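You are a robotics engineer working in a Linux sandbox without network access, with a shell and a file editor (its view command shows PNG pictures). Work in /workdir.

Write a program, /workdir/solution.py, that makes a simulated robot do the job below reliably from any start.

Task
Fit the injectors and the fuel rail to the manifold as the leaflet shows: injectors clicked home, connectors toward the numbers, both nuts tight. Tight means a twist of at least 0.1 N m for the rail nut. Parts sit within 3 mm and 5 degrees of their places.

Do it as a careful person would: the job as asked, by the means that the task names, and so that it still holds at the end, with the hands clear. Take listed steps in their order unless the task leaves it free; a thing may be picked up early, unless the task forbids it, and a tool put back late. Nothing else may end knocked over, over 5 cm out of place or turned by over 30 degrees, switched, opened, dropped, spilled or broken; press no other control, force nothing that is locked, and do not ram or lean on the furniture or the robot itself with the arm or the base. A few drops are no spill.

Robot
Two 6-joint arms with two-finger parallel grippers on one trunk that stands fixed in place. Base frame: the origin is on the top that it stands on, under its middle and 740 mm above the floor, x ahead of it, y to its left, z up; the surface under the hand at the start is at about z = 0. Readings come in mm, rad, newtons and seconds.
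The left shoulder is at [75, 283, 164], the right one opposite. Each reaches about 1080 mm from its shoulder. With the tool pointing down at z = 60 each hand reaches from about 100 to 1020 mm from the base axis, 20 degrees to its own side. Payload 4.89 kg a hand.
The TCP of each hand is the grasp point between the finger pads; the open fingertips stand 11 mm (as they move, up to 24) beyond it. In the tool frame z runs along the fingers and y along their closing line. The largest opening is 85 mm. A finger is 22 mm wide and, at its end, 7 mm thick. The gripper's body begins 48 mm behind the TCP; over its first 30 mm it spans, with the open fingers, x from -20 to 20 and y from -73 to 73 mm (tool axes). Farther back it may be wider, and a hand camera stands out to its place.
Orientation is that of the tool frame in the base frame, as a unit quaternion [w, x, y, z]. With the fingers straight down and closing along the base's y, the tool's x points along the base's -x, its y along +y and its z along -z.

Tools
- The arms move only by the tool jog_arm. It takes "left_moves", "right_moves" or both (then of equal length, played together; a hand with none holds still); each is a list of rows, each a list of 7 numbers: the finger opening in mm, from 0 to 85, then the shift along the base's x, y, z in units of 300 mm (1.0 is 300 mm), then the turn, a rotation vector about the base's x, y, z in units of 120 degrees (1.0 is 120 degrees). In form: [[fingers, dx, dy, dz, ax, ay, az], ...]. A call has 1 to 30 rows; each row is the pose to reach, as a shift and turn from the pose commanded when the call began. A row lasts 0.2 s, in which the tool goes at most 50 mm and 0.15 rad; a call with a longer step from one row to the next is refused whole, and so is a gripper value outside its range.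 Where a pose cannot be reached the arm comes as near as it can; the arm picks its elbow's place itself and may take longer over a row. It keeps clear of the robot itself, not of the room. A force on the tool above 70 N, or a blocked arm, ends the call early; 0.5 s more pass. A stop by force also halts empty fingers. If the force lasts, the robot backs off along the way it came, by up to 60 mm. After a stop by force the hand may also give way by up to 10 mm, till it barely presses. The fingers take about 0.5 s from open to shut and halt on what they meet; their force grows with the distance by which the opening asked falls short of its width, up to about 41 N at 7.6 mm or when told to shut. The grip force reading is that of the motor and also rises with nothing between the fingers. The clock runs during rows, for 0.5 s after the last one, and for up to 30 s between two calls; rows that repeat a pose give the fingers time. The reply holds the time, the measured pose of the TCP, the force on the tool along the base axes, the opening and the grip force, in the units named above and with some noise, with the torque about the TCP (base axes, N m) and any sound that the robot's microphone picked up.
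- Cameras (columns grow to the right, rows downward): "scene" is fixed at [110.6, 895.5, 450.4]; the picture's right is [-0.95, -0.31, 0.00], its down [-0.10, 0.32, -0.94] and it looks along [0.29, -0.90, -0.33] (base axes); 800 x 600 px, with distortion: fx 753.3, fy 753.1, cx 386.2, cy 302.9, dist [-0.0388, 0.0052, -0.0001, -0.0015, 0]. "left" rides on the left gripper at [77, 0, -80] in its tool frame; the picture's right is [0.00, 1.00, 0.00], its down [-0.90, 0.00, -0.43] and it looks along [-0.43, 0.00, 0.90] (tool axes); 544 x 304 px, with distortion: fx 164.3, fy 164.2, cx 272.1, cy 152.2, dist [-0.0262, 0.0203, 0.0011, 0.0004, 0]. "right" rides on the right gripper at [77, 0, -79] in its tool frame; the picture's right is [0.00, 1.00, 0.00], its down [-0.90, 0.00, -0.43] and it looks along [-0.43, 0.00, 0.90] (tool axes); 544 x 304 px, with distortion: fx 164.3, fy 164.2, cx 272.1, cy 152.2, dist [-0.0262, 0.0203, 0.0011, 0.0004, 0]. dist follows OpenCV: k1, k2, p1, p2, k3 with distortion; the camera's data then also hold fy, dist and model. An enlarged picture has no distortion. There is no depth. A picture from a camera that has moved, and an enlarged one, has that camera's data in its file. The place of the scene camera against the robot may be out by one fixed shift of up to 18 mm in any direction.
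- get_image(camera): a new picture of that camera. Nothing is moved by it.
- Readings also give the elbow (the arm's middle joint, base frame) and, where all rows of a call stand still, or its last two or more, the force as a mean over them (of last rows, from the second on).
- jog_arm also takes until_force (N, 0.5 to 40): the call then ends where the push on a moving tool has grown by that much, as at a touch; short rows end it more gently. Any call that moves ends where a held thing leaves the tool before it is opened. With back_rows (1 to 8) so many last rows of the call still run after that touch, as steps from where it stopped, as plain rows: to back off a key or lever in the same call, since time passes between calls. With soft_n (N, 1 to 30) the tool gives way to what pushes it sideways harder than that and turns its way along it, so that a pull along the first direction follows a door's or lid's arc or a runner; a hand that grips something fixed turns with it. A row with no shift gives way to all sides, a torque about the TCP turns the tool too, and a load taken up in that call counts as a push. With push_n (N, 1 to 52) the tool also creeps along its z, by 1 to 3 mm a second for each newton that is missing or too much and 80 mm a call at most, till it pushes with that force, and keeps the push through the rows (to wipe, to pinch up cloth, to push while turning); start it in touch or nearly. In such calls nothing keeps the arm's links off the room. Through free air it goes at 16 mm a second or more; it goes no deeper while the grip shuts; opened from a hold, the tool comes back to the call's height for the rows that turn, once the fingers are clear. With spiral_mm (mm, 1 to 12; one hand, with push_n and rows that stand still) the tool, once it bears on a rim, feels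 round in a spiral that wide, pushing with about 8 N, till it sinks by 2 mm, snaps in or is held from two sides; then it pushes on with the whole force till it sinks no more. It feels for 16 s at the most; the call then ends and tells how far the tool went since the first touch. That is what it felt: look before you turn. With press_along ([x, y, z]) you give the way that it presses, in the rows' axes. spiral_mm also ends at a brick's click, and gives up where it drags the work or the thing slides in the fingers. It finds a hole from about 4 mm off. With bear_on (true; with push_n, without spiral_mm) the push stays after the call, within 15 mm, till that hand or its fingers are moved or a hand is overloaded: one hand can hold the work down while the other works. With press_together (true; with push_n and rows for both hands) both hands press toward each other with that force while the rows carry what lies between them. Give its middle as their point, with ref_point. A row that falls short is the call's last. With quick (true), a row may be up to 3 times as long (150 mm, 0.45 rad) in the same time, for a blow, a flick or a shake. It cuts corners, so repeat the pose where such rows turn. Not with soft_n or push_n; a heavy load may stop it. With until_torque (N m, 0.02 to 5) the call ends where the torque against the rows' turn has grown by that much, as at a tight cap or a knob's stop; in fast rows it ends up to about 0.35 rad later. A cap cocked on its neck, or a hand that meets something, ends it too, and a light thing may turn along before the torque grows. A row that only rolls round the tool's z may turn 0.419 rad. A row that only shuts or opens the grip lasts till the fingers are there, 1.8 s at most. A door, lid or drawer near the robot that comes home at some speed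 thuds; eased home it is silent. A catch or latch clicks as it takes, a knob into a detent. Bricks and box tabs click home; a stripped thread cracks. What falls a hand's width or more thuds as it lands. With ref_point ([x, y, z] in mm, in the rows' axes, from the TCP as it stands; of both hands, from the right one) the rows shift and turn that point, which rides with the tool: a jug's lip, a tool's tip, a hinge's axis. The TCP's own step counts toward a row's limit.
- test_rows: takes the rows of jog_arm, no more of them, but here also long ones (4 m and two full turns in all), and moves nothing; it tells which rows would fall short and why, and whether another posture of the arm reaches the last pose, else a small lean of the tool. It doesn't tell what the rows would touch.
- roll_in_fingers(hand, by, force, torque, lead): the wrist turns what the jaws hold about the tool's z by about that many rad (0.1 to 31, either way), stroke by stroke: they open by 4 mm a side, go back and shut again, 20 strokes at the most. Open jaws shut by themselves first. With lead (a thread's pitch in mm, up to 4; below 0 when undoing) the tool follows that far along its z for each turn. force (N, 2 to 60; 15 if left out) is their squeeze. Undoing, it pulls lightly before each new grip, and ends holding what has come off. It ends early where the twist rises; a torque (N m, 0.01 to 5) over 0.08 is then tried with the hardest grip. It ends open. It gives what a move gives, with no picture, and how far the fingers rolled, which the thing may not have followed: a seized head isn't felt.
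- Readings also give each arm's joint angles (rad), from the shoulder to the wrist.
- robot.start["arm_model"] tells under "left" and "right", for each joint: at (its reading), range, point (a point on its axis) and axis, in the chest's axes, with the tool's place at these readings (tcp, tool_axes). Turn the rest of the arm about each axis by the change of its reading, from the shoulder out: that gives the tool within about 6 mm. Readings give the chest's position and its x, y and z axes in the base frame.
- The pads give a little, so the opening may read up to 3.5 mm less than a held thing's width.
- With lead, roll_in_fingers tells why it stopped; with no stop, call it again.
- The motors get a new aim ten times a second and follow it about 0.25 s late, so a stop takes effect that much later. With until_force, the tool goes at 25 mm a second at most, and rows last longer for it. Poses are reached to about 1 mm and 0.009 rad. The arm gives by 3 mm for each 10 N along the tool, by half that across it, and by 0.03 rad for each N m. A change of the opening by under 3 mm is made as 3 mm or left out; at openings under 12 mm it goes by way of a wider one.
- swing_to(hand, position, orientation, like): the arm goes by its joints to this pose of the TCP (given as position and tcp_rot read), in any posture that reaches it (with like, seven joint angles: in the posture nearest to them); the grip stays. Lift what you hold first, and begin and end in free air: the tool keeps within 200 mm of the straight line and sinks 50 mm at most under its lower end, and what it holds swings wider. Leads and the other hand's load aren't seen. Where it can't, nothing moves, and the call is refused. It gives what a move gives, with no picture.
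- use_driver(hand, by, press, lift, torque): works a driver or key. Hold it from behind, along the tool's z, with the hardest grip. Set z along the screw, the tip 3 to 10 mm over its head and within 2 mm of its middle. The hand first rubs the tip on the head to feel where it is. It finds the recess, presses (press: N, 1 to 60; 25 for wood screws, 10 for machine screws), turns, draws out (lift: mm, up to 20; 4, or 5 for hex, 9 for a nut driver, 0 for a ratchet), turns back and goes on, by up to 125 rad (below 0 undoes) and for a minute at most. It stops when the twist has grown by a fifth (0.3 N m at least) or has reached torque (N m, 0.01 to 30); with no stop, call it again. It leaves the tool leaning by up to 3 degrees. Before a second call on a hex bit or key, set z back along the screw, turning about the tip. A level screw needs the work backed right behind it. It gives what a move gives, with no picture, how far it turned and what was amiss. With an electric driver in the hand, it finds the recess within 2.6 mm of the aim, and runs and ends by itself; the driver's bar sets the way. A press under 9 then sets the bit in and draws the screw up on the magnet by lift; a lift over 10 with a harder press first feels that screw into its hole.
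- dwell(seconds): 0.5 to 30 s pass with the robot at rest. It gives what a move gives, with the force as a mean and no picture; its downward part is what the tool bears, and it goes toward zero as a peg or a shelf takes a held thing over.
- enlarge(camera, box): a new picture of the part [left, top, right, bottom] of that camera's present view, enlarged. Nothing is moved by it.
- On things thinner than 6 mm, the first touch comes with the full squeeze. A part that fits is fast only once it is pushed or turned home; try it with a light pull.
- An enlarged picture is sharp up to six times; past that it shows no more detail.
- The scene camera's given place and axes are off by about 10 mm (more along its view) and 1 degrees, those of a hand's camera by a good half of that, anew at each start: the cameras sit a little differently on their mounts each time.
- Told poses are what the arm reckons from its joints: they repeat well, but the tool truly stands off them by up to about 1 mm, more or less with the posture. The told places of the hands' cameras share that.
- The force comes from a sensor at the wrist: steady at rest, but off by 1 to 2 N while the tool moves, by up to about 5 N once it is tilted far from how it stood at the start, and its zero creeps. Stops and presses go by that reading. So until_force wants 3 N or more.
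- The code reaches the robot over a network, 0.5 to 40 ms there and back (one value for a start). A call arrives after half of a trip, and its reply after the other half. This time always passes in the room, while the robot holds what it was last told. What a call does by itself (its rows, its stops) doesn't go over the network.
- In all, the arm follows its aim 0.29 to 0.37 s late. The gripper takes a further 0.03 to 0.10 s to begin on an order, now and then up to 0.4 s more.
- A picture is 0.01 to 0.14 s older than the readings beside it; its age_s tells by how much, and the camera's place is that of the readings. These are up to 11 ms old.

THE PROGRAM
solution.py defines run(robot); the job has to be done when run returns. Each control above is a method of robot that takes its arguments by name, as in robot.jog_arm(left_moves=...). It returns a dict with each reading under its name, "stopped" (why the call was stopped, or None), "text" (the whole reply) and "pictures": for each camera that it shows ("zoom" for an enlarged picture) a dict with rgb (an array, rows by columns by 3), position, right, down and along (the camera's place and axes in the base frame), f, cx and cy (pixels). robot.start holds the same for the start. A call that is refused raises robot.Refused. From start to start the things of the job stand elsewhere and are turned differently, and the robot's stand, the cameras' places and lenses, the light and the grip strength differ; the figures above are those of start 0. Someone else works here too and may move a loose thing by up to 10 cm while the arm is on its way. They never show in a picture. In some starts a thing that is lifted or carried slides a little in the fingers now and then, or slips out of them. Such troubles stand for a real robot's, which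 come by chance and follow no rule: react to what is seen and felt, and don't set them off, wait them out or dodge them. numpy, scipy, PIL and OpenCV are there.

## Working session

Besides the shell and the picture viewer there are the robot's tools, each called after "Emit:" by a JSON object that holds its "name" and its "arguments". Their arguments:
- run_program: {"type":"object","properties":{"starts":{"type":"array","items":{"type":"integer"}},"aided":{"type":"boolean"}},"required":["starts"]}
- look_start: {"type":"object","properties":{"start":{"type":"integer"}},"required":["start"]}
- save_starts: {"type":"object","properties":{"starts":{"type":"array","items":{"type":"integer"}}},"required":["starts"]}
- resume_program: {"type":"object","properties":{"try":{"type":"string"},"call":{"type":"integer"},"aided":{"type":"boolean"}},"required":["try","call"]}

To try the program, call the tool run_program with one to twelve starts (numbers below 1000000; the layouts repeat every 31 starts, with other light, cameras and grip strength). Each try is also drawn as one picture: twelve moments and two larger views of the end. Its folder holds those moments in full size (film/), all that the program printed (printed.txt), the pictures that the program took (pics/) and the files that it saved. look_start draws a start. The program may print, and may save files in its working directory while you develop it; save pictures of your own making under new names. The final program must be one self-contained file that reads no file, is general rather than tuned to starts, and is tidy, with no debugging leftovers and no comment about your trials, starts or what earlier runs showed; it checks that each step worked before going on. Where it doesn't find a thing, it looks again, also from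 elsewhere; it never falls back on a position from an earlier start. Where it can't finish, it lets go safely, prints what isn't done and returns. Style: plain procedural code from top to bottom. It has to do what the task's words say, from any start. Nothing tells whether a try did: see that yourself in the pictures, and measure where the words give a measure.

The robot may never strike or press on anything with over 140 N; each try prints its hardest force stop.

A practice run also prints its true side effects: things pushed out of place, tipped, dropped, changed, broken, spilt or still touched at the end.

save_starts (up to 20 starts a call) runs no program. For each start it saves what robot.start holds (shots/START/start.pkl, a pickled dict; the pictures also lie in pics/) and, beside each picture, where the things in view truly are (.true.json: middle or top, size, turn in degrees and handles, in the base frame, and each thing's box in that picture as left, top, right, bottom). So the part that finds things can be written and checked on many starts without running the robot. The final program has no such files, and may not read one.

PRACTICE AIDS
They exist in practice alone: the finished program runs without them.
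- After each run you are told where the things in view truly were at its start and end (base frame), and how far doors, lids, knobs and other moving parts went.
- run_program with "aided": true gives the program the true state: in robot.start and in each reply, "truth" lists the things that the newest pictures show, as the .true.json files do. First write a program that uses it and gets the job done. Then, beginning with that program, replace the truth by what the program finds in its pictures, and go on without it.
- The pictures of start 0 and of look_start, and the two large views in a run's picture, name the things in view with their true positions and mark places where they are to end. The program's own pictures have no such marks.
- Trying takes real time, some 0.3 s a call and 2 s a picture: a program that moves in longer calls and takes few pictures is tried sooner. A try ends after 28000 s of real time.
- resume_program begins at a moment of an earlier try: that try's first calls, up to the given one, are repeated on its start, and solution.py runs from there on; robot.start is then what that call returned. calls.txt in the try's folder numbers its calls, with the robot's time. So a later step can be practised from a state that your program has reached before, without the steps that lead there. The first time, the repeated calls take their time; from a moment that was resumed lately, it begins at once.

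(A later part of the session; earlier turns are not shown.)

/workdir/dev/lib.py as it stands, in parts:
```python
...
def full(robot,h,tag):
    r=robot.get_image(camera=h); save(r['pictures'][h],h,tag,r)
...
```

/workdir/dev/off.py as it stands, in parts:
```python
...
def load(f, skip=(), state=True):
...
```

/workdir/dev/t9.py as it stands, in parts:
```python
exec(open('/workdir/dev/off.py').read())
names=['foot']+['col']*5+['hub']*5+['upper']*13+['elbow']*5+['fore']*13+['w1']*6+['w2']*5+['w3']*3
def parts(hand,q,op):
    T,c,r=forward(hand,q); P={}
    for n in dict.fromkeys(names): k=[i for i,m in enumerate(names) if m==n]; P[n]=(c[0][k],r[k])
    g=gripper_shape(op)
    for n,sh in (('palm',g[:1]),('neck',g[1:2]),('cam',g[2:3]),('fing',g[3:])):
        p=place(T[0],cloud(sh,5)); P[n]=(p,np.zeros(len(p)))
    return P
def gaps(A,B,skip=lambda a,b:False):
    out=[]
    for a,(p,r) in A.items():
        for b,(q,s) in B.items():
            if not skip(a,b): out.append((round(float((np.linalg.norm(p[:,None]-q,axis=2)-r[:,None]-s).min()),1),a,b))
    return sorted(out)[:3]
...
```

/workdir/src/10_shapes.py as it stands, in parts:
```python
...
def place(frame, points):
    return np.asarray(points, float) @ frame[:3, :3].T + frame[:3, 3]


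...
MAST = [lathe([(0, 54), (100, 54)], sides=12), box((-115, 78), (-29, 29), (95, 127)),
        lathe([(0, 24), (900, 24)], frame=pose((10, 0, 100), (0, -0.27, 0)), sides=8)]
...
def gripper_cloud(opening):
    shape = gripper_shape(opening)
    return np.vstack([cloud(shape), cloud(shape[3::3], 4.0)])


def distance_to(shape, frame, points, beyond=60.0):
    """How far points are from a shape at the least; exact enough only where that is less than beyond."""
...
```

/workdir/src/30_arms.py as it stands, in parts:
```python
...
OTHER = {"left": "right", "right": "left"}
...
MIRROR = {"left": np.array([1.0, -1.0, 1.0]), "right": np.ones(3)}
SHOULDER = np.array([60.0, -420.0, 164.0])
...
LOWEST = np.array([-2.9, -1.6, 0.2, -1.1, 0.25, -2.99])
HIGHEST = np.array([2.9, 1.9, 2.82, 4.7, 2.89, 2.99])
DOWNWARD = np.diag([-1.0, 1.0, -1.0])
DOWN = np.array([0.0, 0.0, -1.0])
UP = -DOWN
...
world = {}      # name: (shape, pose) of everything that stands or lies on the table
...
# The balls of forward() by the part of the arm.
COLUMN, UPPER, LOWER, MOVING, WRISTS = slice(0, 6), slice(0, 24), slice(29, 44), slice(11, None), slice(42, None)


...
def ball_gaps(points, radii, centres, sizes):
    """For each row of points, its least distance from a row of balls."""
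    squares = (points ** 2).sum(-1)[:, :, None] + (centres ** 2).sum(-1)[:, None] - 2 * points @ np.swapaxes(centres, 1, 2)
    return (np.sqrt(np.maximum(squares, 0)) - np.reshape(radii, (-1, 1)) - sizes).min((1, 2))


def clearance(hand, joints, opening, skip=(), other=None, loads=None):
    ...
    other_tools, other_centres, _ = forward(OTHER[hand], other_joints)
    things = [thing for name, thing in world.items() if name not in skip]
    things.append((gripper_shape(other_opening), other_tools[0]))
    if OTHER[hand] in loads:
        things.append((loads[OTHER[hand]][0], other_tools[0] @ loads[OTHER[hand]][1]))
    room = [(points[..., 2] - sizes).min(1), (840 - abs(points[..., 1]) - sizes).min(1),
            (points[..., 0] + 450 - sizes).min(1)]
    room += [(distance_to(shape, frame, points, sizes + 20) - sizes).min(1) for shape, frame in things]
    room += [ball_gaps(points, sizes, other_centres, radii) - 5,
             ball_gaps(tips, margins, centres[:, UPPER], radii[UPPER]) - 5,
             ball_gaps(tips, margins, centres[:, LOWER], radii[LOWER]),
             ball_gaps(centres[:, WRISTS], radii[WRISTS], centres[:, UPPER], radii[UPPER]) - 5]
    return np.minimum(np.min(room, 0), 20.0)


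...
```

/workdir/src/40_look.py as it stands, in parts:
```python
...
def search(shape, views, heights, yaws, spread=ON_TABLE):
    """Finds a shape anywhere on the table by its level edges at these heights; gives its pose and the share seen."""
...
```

```bash
cd /workdir && cat > dev/t10.py <<'EOF'
__name__='x'
exec(open('/workdir/dev/t9.py').read())
import re,collections
D=pickle.load(open('runs/020_start0/oracle.pkl','rb'))
order=['foot','col','hub','upper','elbow','fore','w1','w2','w3','neck','palm','cam','fing']
import functools
def allgaps(hand,q,B):
    A=parts(hand,q,60); G={}
    for k in ('fing','palm','neck','cam'): A[k]=(A[k][0][::2],A[k][1][::2])
    def g(a,b): return float((np.sqrt(np.maximum((a[0]**2).sum(1)[:,None]+(b[0]**2).sum(1)-2*a[0]@b[0].T,0))-a[1][:,None]-b[1]).min())
    for i,a in enumerate(order):
        if i>=2:
            for b in order: G['o',a,b]=g(A[a],B[b])
            G['m',a,'']=float((distance_to(MAST,np.eye(4),A[a][0],200)-A[a][1]).min())
        for b in order[:i]:
            if (b in('foot','col') and i>=4) or (b in('hub','upper') and i>=6) or (b in ('elbow','fore') and i>=8): G['s',a,b]=g(A[a],A[b])
    return G
out=[]; why=collections.Counter(); cache={}
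for hand,W,qo,text in D:
    key=(hand,tuple(qo)); 
    if key not in cache:
        B=parts(OTHER[hand],qo,60)
        for k in ('fing','palm','neck','cam'): B[k]=(B[k][0][::2],B[k][1][::2])
        cache[key]=B
    m=re.search(r'\(row (\d+): ([^;]*);',text)
    if not m: why['ok']+=1; out.append(('ok',hand,W[-1],allgaps(hand,W[-1],cache[key]),None)); continue
    k=int(m[1])-1; why[m[2]]+=1
    out.append((m[2],hand,W[k],allgaps(hand,W[k],cache[key]),allgaps(hand,W[k-1],cache[key]) if k else None,k))
print(why); pickle.dump(out,open('dev/gaps.pkl','wb'))
R=collections.defaultdict(list)
for o in out:
    if o[0]=='ok' or 'meet' not in o[0]: continue
    G={k:v for k,v in o[3].items() if (k[0]=='o')==('other' in o[0])}
    k=min(G,key=G.get); R[k].append((G[k],o[2][2]))
for k,v in sorted(R.items()):
    v=np.array(v); print(k,len(v),np.percentile(v[:,0],[0,25,50,75,90,100]).round(),'q2>2.7:',(v[:,1]>2.7).sum())
EOF
time python3 dev/t10.py
```

```text
Counter({'the arm would meet the other arm': 544, "the arm would meet the robot's body": 504, 'ok': 452})
('m', 'elbow', '') 55 [-5. -0.  3.  8. 10. 19.] q2>2.7: 3
('m', 'fing', '') 1 [-9. -9. -9. -9. -9. -9.] q2>2.7: 0
('m', 'neck', '') 1 [11. 11. 11. 11. 11. 11.] q2>2.7: 0
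('m', 'w1', '') 1 [-12. -12. -12. -12. -12. -12.] q2>2.7: 0
('m', 'w2', '') 1 [-11. -11. -11. -11. -11. -11.] q2>2.7: 0
('m', 'w3', '') 1 [-10. -10. -10. -10. -10. -10.] q2>2.7: 0
('o', 'cam', 'elbow') 3 [25. 28. 31. 31. 32. 32.] q2>2.7: 0
('o', 'cam', 'fing') 5 [1. 2. 2. 2. 6. 9.] q2>2.7: 0
('o', 'cam', 'hub') 17 [-13.  -4.   3.   9.  14.  16.] q2>2.7: 0
('o', 'cam', 'upper') 29 [-15.   3.  11.  13.  18.  36.] q2>2.7: 0
('o', 'cam', 'w3') 2 [-5. -4. -3. -3. -2. -2.] q2>2.7: 0
('o', 'elbow', 'cam') 3 [ 9.  9. 10. 17. 22. 25.] q2>2.7: 0
('o', 'elbow', 'fing') 33 [ 5. 10. 20. 21. 22. 23.] q2>2.7: 0
('o', 'fing', 'fing') 1 [4. 4. 4. 4. 4. 4.] q2>2.7: 0
('o', 'fing', 'hub') 38 [-7. -1.  5. 11. 17. 20.] q2>2.7: 0
('o', 'fing', 'upper') 31 [-11.   2.  10.  16.  20.  27.] q2>2.7: 0
('o', 'fing', 'w2') 1 [-8. -8. -8. -8. -8. -8.] q2>2.7: 0
('o', 'fing', 'w3') 5 [-8. -5. -3. -2.  2.  4.] q2>2.7: 0
('o', 'fore', 'fing') 4 [-10.  -6.  -1.   4.   5.   6.] q2>2.7: 0
('o', 'fore', 'neck') 15 [-9. -0.  5.  8. 11. 13.] q2>2.7: 0
('o', 'fore', 'w3') 3 [-1.  3.  7. 10. 12. 13.] q2>2.7: 0
('o', 'neck', 'hub') 6 [ 7. 19. 23. 25. 28. 30.] q2>2.7: 0
('o', 'neck', 'w1') 1 [3. 3. 3. 3. 3. 3.] q2>2.7: 0
('o', 'neck', 'w2') 2 [ 7.  9. 10. 12. 12. 13.] q2>2.7: 0
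('o', 'neck', 'w3') 3 [ 9. 10. 10. 12. 13. 14.] q2>2.7: 0
('o', 'palm', 'fing') 1 [3. 3. 3. 3. 3. 3.] q2>2.7: 0
('o', 'w1', 'elbow') 1 [10. 10. 10. 10. 10. 10.] q2>2.7: 0
('o', 'w1', 'fing') 5 [-9. -6. -4.  0.  4.  6.] q2>2.7: 0
('o', 'w1', 'w3') 1 [-11. -11. -11. -11. -11. -11.] q2>2.7: 0
('o', 'w2', 'cam') 1 [-12. -12. -12. -12. -12. -12.] q2>2.7: 0
('o', 'w2', 'elbow') 36 [ 1. 13. 18. 23. 30. 37.] q2>2.7: 0
('o', 'w2', 'fing') 46 [-15. -11.  -8.  -5.   1.  17.] q2>2.7: 0
('o', 'w2', 'neck') 15 [-5.  5. 10. 12. 13. 17.] q2>2.7: 0
('o', 'w2', 'upper') 29 [-14.  -3.   8.  19.  29.  35.] q2>2.7: 0
('o', 'w2', 'w1') 19 [ 4. 13. 15. 16. 18. 20.] q2>2.7: 0
('o', 'w2', 'w2') 2 [-12. -11. -10.  -9.  -8.  -8.] q2>2.7: 0
('o', 'w2', 'w3') 53 [-16.  -8.  -5.  -3.  -1.   4.] q2>2.7: 0
('o', 'w3', 'elbow') 53 [ 2. 10. 18. 25. 35. 42.] q2>2.7: 0
('o', 'w3', 'fing') 25 [-14. -10.  -6.  -2.  -0.   1.] q2>2.7: 0
('o', 'w3', 'neck') 6 [-9. -4.  2.  5.  6.  7.] q2>2.7: 0
('o', 'w3', 'upper') 23 [-12.   1.  21.  31.  38.  42.] q2>2.7: 0
('o', 'w3', 'w2') 5 [-14. -11.  -5.  -4.  -3.  -2.] q2>2.7: 0
('o', 'w3', 'w3') 21 [-13.  -9.  -5.  -2.   1.   8.] q2>2.7: 0
('s', 'cam', 'col') 1 [15. 15. 15. 15. 15. 15.] q2>2.7: 0
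('s', 'cam', 'fore') 1 [-4. -4. -4. -4. -4. -4.] q2>2.7: 1
('s', 'cam', 'hub') 72 [-5.  5.  8. 11. 13. 20.] q2>2.7: 10
('s', 'fing', 'col') 33 [ 5. 13. 17. 22. 24. 36.] q2>2.7: 0
('s', 'fing', 'foot') 1 [36. 36. 36. 36. 36. 36.] q2>2.7: 0
('s', 'fing', 'fore') 1 [18. 18. 18. 18. 18. 18.] q2>2.7: 0
('s', 'fing', 'hub') 288 [-4. 13. 17. 20. 21. 26.] q2>2.7: 11
('s', 'fing', 'upper') 14 [ 9. 18. 20. 22. 22. 23.] q2>2.7: 0
('s', 'w2', 'upper') 31 [13. 17. 19. 20. 25. 27.] q2>2.7: 31
('s', 'w3', 'fore') 1 [22. 22. 22. 22. 22. 22.] q2>2.7: 1
('s', 'w3', 'upper') 1 [14. 14. 14. 14. 14. 14.] q2>2.7: 1
real	0m22.142s
user	0m21.333s
sys	0m0.839s
```

```bash
cd /workdir && cat > dev/t11.py <<'EOF'
import pickle,numpy as np,collections
np.set_printoptions(suppress=True,linewidth=200,precision=1)
D=pickle.load(open('dev/gaps.pkl','rb'))
# group pairs into classes and fit one margin for each moving part + one for each obstacle part
keys=list(D[0][3]); parts=['foot','col','hub','upper','elbow','fore','w1','w2','w3','neck','palm','cam','fing']
F=np.array([[o[3][k] for k in keys] for o in D if o[0]!='ok']); 
L=np.array([[ (o[4] or o[3])[k] for k in keys] for o in D if o[0]!='ok']); K=np.array([[o[3][k] for k in keys] for o in D if o[0]=='ok'])
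first=np.array([o[5] for o in D if o[0]!='ok']); print('fail rows',np.bincount(first))
from scipy.optimize import least_squares
A=np.zeros((len(keys),len(parts)+3))
for i,(c,a,b) in enumerate(keys):
    A[i,parts.index(a)]+=1
    if b: A[i,parts.index(b)]+=1
    A[i,len(parts)+'osm'.index(c)]+=1
def res(x,w=3):
    m=A@x
    return np.r_[w*np.maximum((F-m).min(1),0),np.minimum((L-m).min(1),0),np.minimum((K-m).min(1),0),0.3*x]
x=least_squares(res,np.full(A.shape[1],4.),loss='soft_l1',f_scale=5).x
print(dict(zip(parts+list('osm'),x.round().tolist())))
m=A@x; f=(F-m).min(1); l=np.r_[(L-m).min(1),(K-m).min(1)]
print('fail gap',np.percentile(f,[50,75,90,95,99,100]),'ok gap',np.percentile(l,[0,1,5,10,25,50]))
print(collections.Counter(keys[k] for k in (F-m).argmin(1)[f>4]))
print(collections.Counter(keys[k] for k in (L-m).argmin(1)[(L-m).min(1)<-12]))
EOF
python3 dev/t11.py
```

```text
fail rows [  0   0   0   0   0   0   0   0   0   0   0   0   0   0   1   4   6  13  13  39  77  71  71  83  78  94 110 136 117 135]
{'foot': 33.0, 'col': 16.0, 'hub': 13.0, 'upper': 14.0, 'elbow': 21.0, 'fore': -0.0, 'w1': 3.0, 'w2': -6.0, 'w3': -6.0, 'neck': 1.0, 'palm': -5.0, 'cam': -16.0, 'fing': -9.0, 'o': 10.0, 's': 16.0, 'm': -16.0}
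fail gap [-4.3 -0.   3.2  5.8 13.3 26.3] ok gap [-35.5 -24.  -15.  -11.7  -6.9  -1.2]
Counter({('o', 'w3', 'elbow'): 12, ('o', 'cam', 'upper'): 6, ('o', 'w3', 'upper'): 6, ('o', 'w1', 'w1'): 6, ('o', 'w2', 'neck'): 6, ('m', 'elbow', ''): 5, ('o', 'cam', 'elbow'): 3, ('o', 'w1', 'upper'): 3, ('s', 'fing', 'hub'): 3, ('o', 'w3', 'fing'): 3, ('o', 'fing', 'upper'): 2, ('o', 'w2', 'elbow'): 2, ('o', 'w1', 'elbow'): 2, ('o', 'w2', 'w3'): 2, ('o', 'cam', 'w3'): 2, ('o', 'cam', 'hub'): 1, ('s', 'neck', 'fore'): 1, ('o', 'fing', 'hub'): 1, ('m', 'neck', ''): 1, ('o', 'w2', 'upper'): 1, ('s', 'cam', 'hub'): 1, ('o', 'neck', 'hub'): 1, ('m', 'w2', ''): 1, ('s', 'cam', 'fore'): 1, ('m', 'w3', ''): 1, ('o', 'w1', 'fing'): 1, ('s', 'fing', 'fore'): 1, ('m', 'palm', ''): 1, ('o', 'w2', 'w1'): 1, ('o', 'elbow', 'fing'): 1, ('o', 'w3', 'neck'): 1, ('o', 'w1', 'neck'): 1, ('o', 'neck', 'w3'): 1, ('o', 'neck', 'w2'): 1})
Counter({('s', 'fing', 'hub'): 15, ('o', 'w3', 'elbow'): 12, ('o', 'w3', 'upper'): 8, ('o', 'w1', 'upper'): 7, ('o', 'fing', 'hub'): 7, ('o', 'fing', 'upper'): 6, ('o', 'w1', 'elbow'): 6, ('o', 'cam', 'upper'): 4, ('o', 'w2', 'upper'): 4, ('o', 'w2', 'elbow'): 3, ('o', 'elbow', 'fing'): 3, ('o', 'cam', 'hub'): 2, ('s', 'cam', 'hub'): 2, ('s', 'fing', 'col'): 2, ('o', 'w1', 'fing'): 2, ('o', 'w1', 'w3'): 2, ('o', 'neck', 'hub'): 1, ('o', 'neck', 'elbow'): 1, ('o', 'w1', 'neck'): 1, ('o', 'elbow', 'palm'): 1})
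```

```bash
cd /workdir && cat > dev/t12.py <<'EOF'
exec(open('/workdir/dev/off.py').read())
import re,collections
D=pickle.load(open('runs/020_start0/oracle.pkl','rb'))
def frames(hand,q):
    q=np.atleast_2d(q).T; n=q.shape[1]
    ahead=np.stack([np.cos(q[0]),np.sin(q[0]),0*q[0]],1); side=np.cross(UP,ahead); up=UP+0*ahead
    pitch=q[1]+q[2]-q[3]
    turn=Rotation.from_euler("ZYX",np.stack([q[0],pitch,np.pi/2-q[4]],1))
    axes=(turn*Rotation.from_rotvec(np.outer(q[5],DOWN))).as_matrix()@DOWNWARD
    link,tz=turn.apply([1,0,0]),axes[:,:,2]
    hub=SHOULDER+0*ahead; root=hub+138*side
    u=np.sin(q[1])[:,None]*ahead+np.outer(np.cos(q[1]),UP); f=np.sin(q[1]+q[2])[:,None]*ahead+np.outer(np.cos(q[1]+q[2]),UP)
    elbow=root+425*u; w1=elbow-131*side+392*f; w2=w1+127*side; w3=w2+100*link
    def F(o,a,b): return np.stack([np.cross(a,b),a,b,o],2)*MIRROR[hand][:,None]
    ax=axes*np.array([1,MIRROR[hand][1],1])
    return np.stack([F(hub,side,up),F(root,side,u),F(elbow-131*side,side,f),F(w1,side,link),F(w2,tz,link),np.concatenate([ax,(w3+242*tz)[:,:,None]],2)*MIRROR[hand][:,None]],1)
caps=[('col',0,(0,0,-100),(0,0,20),60),('hub',1,(0,-100,0),(0,20,0),60),('upper',1,(0,0,0),(0,0,400),50),('elbow',2,(0,20,0),(0,140,0),55),('fore',2,(0,0,10),(0,0,390),38),
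 ('w1',3,(0,-20,0),(0,120,0),40),('w2',4,(0,0,-10),(0,0,110),40),('w3',4,(0,-20,100),(0,100,100),40),('neck',5,(0,0,-170),(0,0,-80),40),('palm',5,(0,-45,-75),(0,45,-75),25),
 ('f1',5,(0,45,-60),(0,36,10),12),('f2',5,(0,-45,-60),(0,-36,10),12),('cam',5,(50,0,-103),(85,0,-103),20)]
N=[c[0] for c in caps]; li=[c[1] for c in caps]; x0=np.array([[*c[2],*c[3],c[4]] for c in caps],float)
rows=[]
for hand,W,qo,text in D:
    m=re.search(r'\(row (\d+): ([^;]*);',text)
    if not m: rows.append((hand,W[-1],qo,0))
    else:
        k=int(m[1])-1; rows+=[(hand,W[k],qo,1 if 'other' in m[2] else 2),(hand,W[k-1],qo,0)]
A=np.concatenate([frames(h,q) for h,q,_,_ in rows])[:,li]; B=np.concatenate([frames(OTHER[h],q) for h,_,q,_ in rows])[:,li]; lab=np.array([r[3] for r in rows])
def seg(p,q,r,s):
    d1,d2,w=q-p,s-r,p-r; a=(d1*d1).sum(-1)+1e-9; e=(d2*d2).sum(-1)+1e-9; b=(d1*d2).sum(-1); c=(d1*w).sum(-1); f=(d2*w).sum(-1)
    t1=np.clip((b*f-c*e)/(a*e-b*b+1e-9),0,1); t2=np.clip((b*t1+f)/e,0,1); t1=np.clip((b*t2-c)/a,0,1)
    return np.linalg.norm(w+d1*t1[...,None]-d2*t2[...,None],axis=-1)
po=[(i,j) for i in range(1,13) for j in range(13)]
ps=[(i,j) for i in range(13) for j in range(i) if (j==0 and i>=3) or (j in(1,2) and i>=5) or (j in (3,4) and i>=8)]
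pm=[(i,j) for i in range(1,13) for j in range(2)]
M0=np.array([[10,0,100,-230,0,967,24],[0,0,0,0,0,100,54]],float)
def ends(F,P): return [np.einsum('nkij,kj->nki',F[...,:3],P[:,s:s+3])+F[...,3] for s in (0,3)]
pairs=[('o',i,j) for i,j in po]+[('s',i,j) for i,j in ps]+[('m',i,j) for i,j in pm]
I=np.array([p[1] for p in pairs]); J=np.array([p[2]+{'o':13,'s':0,'m':26}[p[0]] for p in pairs]); C=np.array(['osm'.index(p[0]) for p in pairs])
def G(x,sel=None):
    P=x[:91].reshape(13,7); M=x[91:105].reshape(2,7); a0,a1=ends(A,P); b0,b1=ends(B,P); n=len(A)
    e0=np.concatenate([a0,b0,np.tile(M[:,:3],(n,1,1))],1); e1=np.concatenate([a1,b1,np.tile(M[:,3:6],(n,1,1))],1); r=np.r_[P[:,6],P[:,6],M[:,6]]
    if sel is None: return seg(e0[:,I],e1[:,I],e0[:,J],e1[:,J])-r[I]-r[J]-x[105:][C]
    k=np.arange(n); i,j=I[sel],J[sel]
    return seg(e0[k,i],e1[k,i],e0[k,j],e1[k,j])-r[i]-r[j]-x[105:][C[sel]]
xi=np.r_[x0.ravel(),M0.ravel(),15,15,15]; x=xi.copy()
def best(x):
    g=G(x); g[np.ix_(lab==1,C!=0)]=1e3; g[np.ix_(lab==2,C==0)]=1e3; return g.argmin(1),g.min(1)
for it in range(10):
    sel,_=best(x)
    def res(x): g=G(x,sel); return np.r_[np.where(lab>0,np.maximum(g,0),np.minimum(g,0)),0.08*(x-xi)]
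    x=least_squares(res,x,loss='soft_l1',f_scale=3,max_nfev=8).x
sel,g=best(x)
for n,p in zip(N,x[:91].reshape(13,7)): print(n,p.round())
print(x[91:].round()); print('fail',np.percentile(g[lab>0],[50,75,90,95,99,100]),'ok',np.percentile(g[lab==0],[0,1,5,10,25,50]))
print(collections.Counter((pairs[s][0],N[pairs[s][1]],N[pairs[s][2]]) for s in sel[(lab>0)&(g>4)]))
EOF
time python3 dev/t12.py
```

```text
col [  18.   -8. -135.   -1.   15.   11.   82.]
hub [ -6.   4.  49.  -1.  -2. -14.  81.]
upper [ 32.  15. -13. -35. -25. 440.  46.]
elbow [ -1.   1. -17.  28. 161.  -1.  75.]
fore [-27.   5.  11. -12.  -2. 419.  35.]
w1 [  2.  -1.   7.  -8. 106.   2.  55.]
w2 [-15.  -0. -36. -16.  -7. 108.  20.]
w3 [  1. -32.  97.   3.  43.  99.  37.]
neck [ -42.  -12. -159.  -55.   -1.  -90.    1.]
palm [ -5. -71. -83.   6.  70. -66.  -3.]
f1 [  2.  59. -59.  -0.  30.  11.   5.]
f2 [ -7. -57. -37.  -1. -34.  15.   1.]
cam [  81.    4.  -86.   90.   -8. -104.    2.]
[  28.   24.  108. -284.  -46.  952.    6.   -0.   -0.   -0.   -0.   -0.  100.   54.    9.    8.   -3.]
fail [-1.54  0.49  2.19  3.79  8.55 39.68] ok [-19.1   -7.35  -3.26  -1.51   0.13   2.67]
Counter({('s', 'f2', 'hub'): 4, ('o', 'f2', 'hub'): 3, ('m', 'w2', 'col'): 3, ('s', 'f1', 'hub'): 3, ('o', 'elbow', 'f1'): 3, ('o', 'w2', 'upper'): 2, ('m', 'elbow', 'col'): 2, ('o', 'w3', 'elbow'): 2, ('o', 'neck', 'hub'): 2, ('o', 'cam', 'elbow'): 2, ('o', 'w3', 'palm'): 2, ('s', 'f2', 'col'): 2, ('o', 'w1', 'palm'): 2, ('o', 'w3', 'w3'): 2, ('m', 'neck', 'col'): 1, ('o', 'w2', 'elbow'): 1, ('o', 'w1', 'elbow'): 1, ('o', 'palm', 'upper'): 1, ('o', 'w3', 'f2'): 1, ('o', 'w2', 'palm'): 1, ('o', 'cam', 'hub'): 1, ('o', 'w3', 'neck'): 1, ('m', 'f1', 'col'): 1, ('o', 'cam', 'w1'): 1, ('o', 'w2', 'w3'): 1, ('o', 'w2', 'neck'): 1, ('o', 'neck',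 'w3'): 1, ('o', 'elbow', 'f2'): 1})
real	0m26.143s
user	0m30.908s
sys	0m0.905s
```

```bash
cd /workdir && cat > dev/t13.py <<'EOF'
exec(open('/workdir/dev/off.py').read())
import re,collections
D=pickle.load(open('runs/020_start0/oracle.pkl','rb')); rows=[]
for hand,W,qo,text in D:
    m=re.search(r'\(row (\d+): ([^;]*);',text)
    if not m: rows.append((hand,W[-1],qo,0))
    else:
        k=int(m[1])-1; rows+=[(hand,W[k],qo,1 if 'other' in m[2] else 2),(hand,W[k-1],qo,0)]
lab=np.array([r[3] for r in rows])
world.clear(); world['mast']=(MAST,np.eye(4))
def ev():
    out=[]
    for h,q,qo,l in rows: out.append(self_room(h,q[None],60,(qo,60))[0])
    return np.array(out)
g=ev(); print('fail',np.percentile(g[lab>0],[50,75,90,95,99,100]),(g[lab>0]>0.7).mean(),'ok',np.percentile(g[lab==0],[0,1,5,10,25,50]))
for l in (1,2): print(l,np.percentile(g[lab==l],[50,75,90,95,99,100]))
EOF
python3 - <<'EOF'
def sub(path, old, new, count=1):
    s=open(path).read(); assert s.count(old)>=1, (path, old); open(path,'w').write(s.replace(old,new,count))
def cut(path, start, end, new=''):
    s=open(path).read(); a=s.index(start); b=s.index(end,a) if end else len(s); open(path,'w').write(s[:a]+new+s[b:])
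P='/workdir/src/30_arms.py'
sub(P,'''COLUMN, UPPER, LOWER, MOVING, WRISTS = slice(0, 6), slice(0, 24), slice(29, 44), slice(11, None), slice(42, None)
''','''UPPER, LOWER, MOVING, WRISTS = slice(0, 24), slice(29, 42), slice(11, None), slice(42, None)
# The robot keeps farther off its joints' housings than their size would ask.
HALO = np.repeat([12, 22, 20, 28, 8, 22, 20, 2, 12, 0], [1, 5, 5, 2, 9, 2, 5, 13, 6, 8])
''')
sub(P,'HIGHEST = np.array([2.9, 1.9, 2.82,','HIGHEST = np.array([2.9, 1.9, 2.74,')
sub(P,'''    room += [ball_gaps(points, sizes, other_centres, radii) - 5,
             ball_gaps(tips, margins, centres[:, UPPER], radii[UPPER]) - 5,
             ball_gaps(tips, margins, centres[:, LOWER], radii[LOWER]),
             ball_gaps(centres[:, WRISTS], radii[WRISTS], centres[:, UPPER], radii[UPPER]) - 5]
''','''    radii = radii + HALO
    other_tips = place(other_tools[0], gripper_cloud(other_opening)[::3])[None]
    room += [ball_gaps(points, np.append(radii[MOVING], margins), other_centres, radii) - 8,
             ball_gaps(centres, radii, other_tips, 8),
             ball_gaps(tips, margins, centres[:, UPPER], radii[UPPER]) - 5,
             ball_gaps(tips, margins, centres[:, LOWER], radii[LOWER]),
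             ball_gaps(centres[:, WRISTS], radii[WRISTS], centres[:, :6], radii[:6]) - 5]
''')
s=open('/workdir/dev/t13.py').read()
s=s.replace("def ev():","_src=open('/workdir/src/30_arms.py').read(); _f=_src[_src.index('def clearance'):_src.index('def between')]\nexec(_f.replace('def clearance','def self_room').replace('(points[..., 2] - sizes).min(1), (840 - abs(points[..., 1]) - sizes).min(1),','').replace('20.0)','60.0)'))\ndef ev():").replace("self_room(h,q[None],60,(qo,60))[0]","self_room(h,q[None],60,(),(qo,60))[0] if q[2]<2.74 or l==0 else -1")
open('/workdir/dev/t13.py','w').write(s)
EOF
python3 dev/t13.py
```

```text
fail [-11.88  -6.55  -1.     1.64  12.65  18.1 ] 0.05534351145038168 ok [-41.59 -33.2  -25.44 -22.63 -16.84  -9.85]
1 [-15.24  -9.01  -2.35   3.1   13.68  18.1 ]
2 [-9.18 -4.96 -1.   -0.79  7.67 15.21]
```

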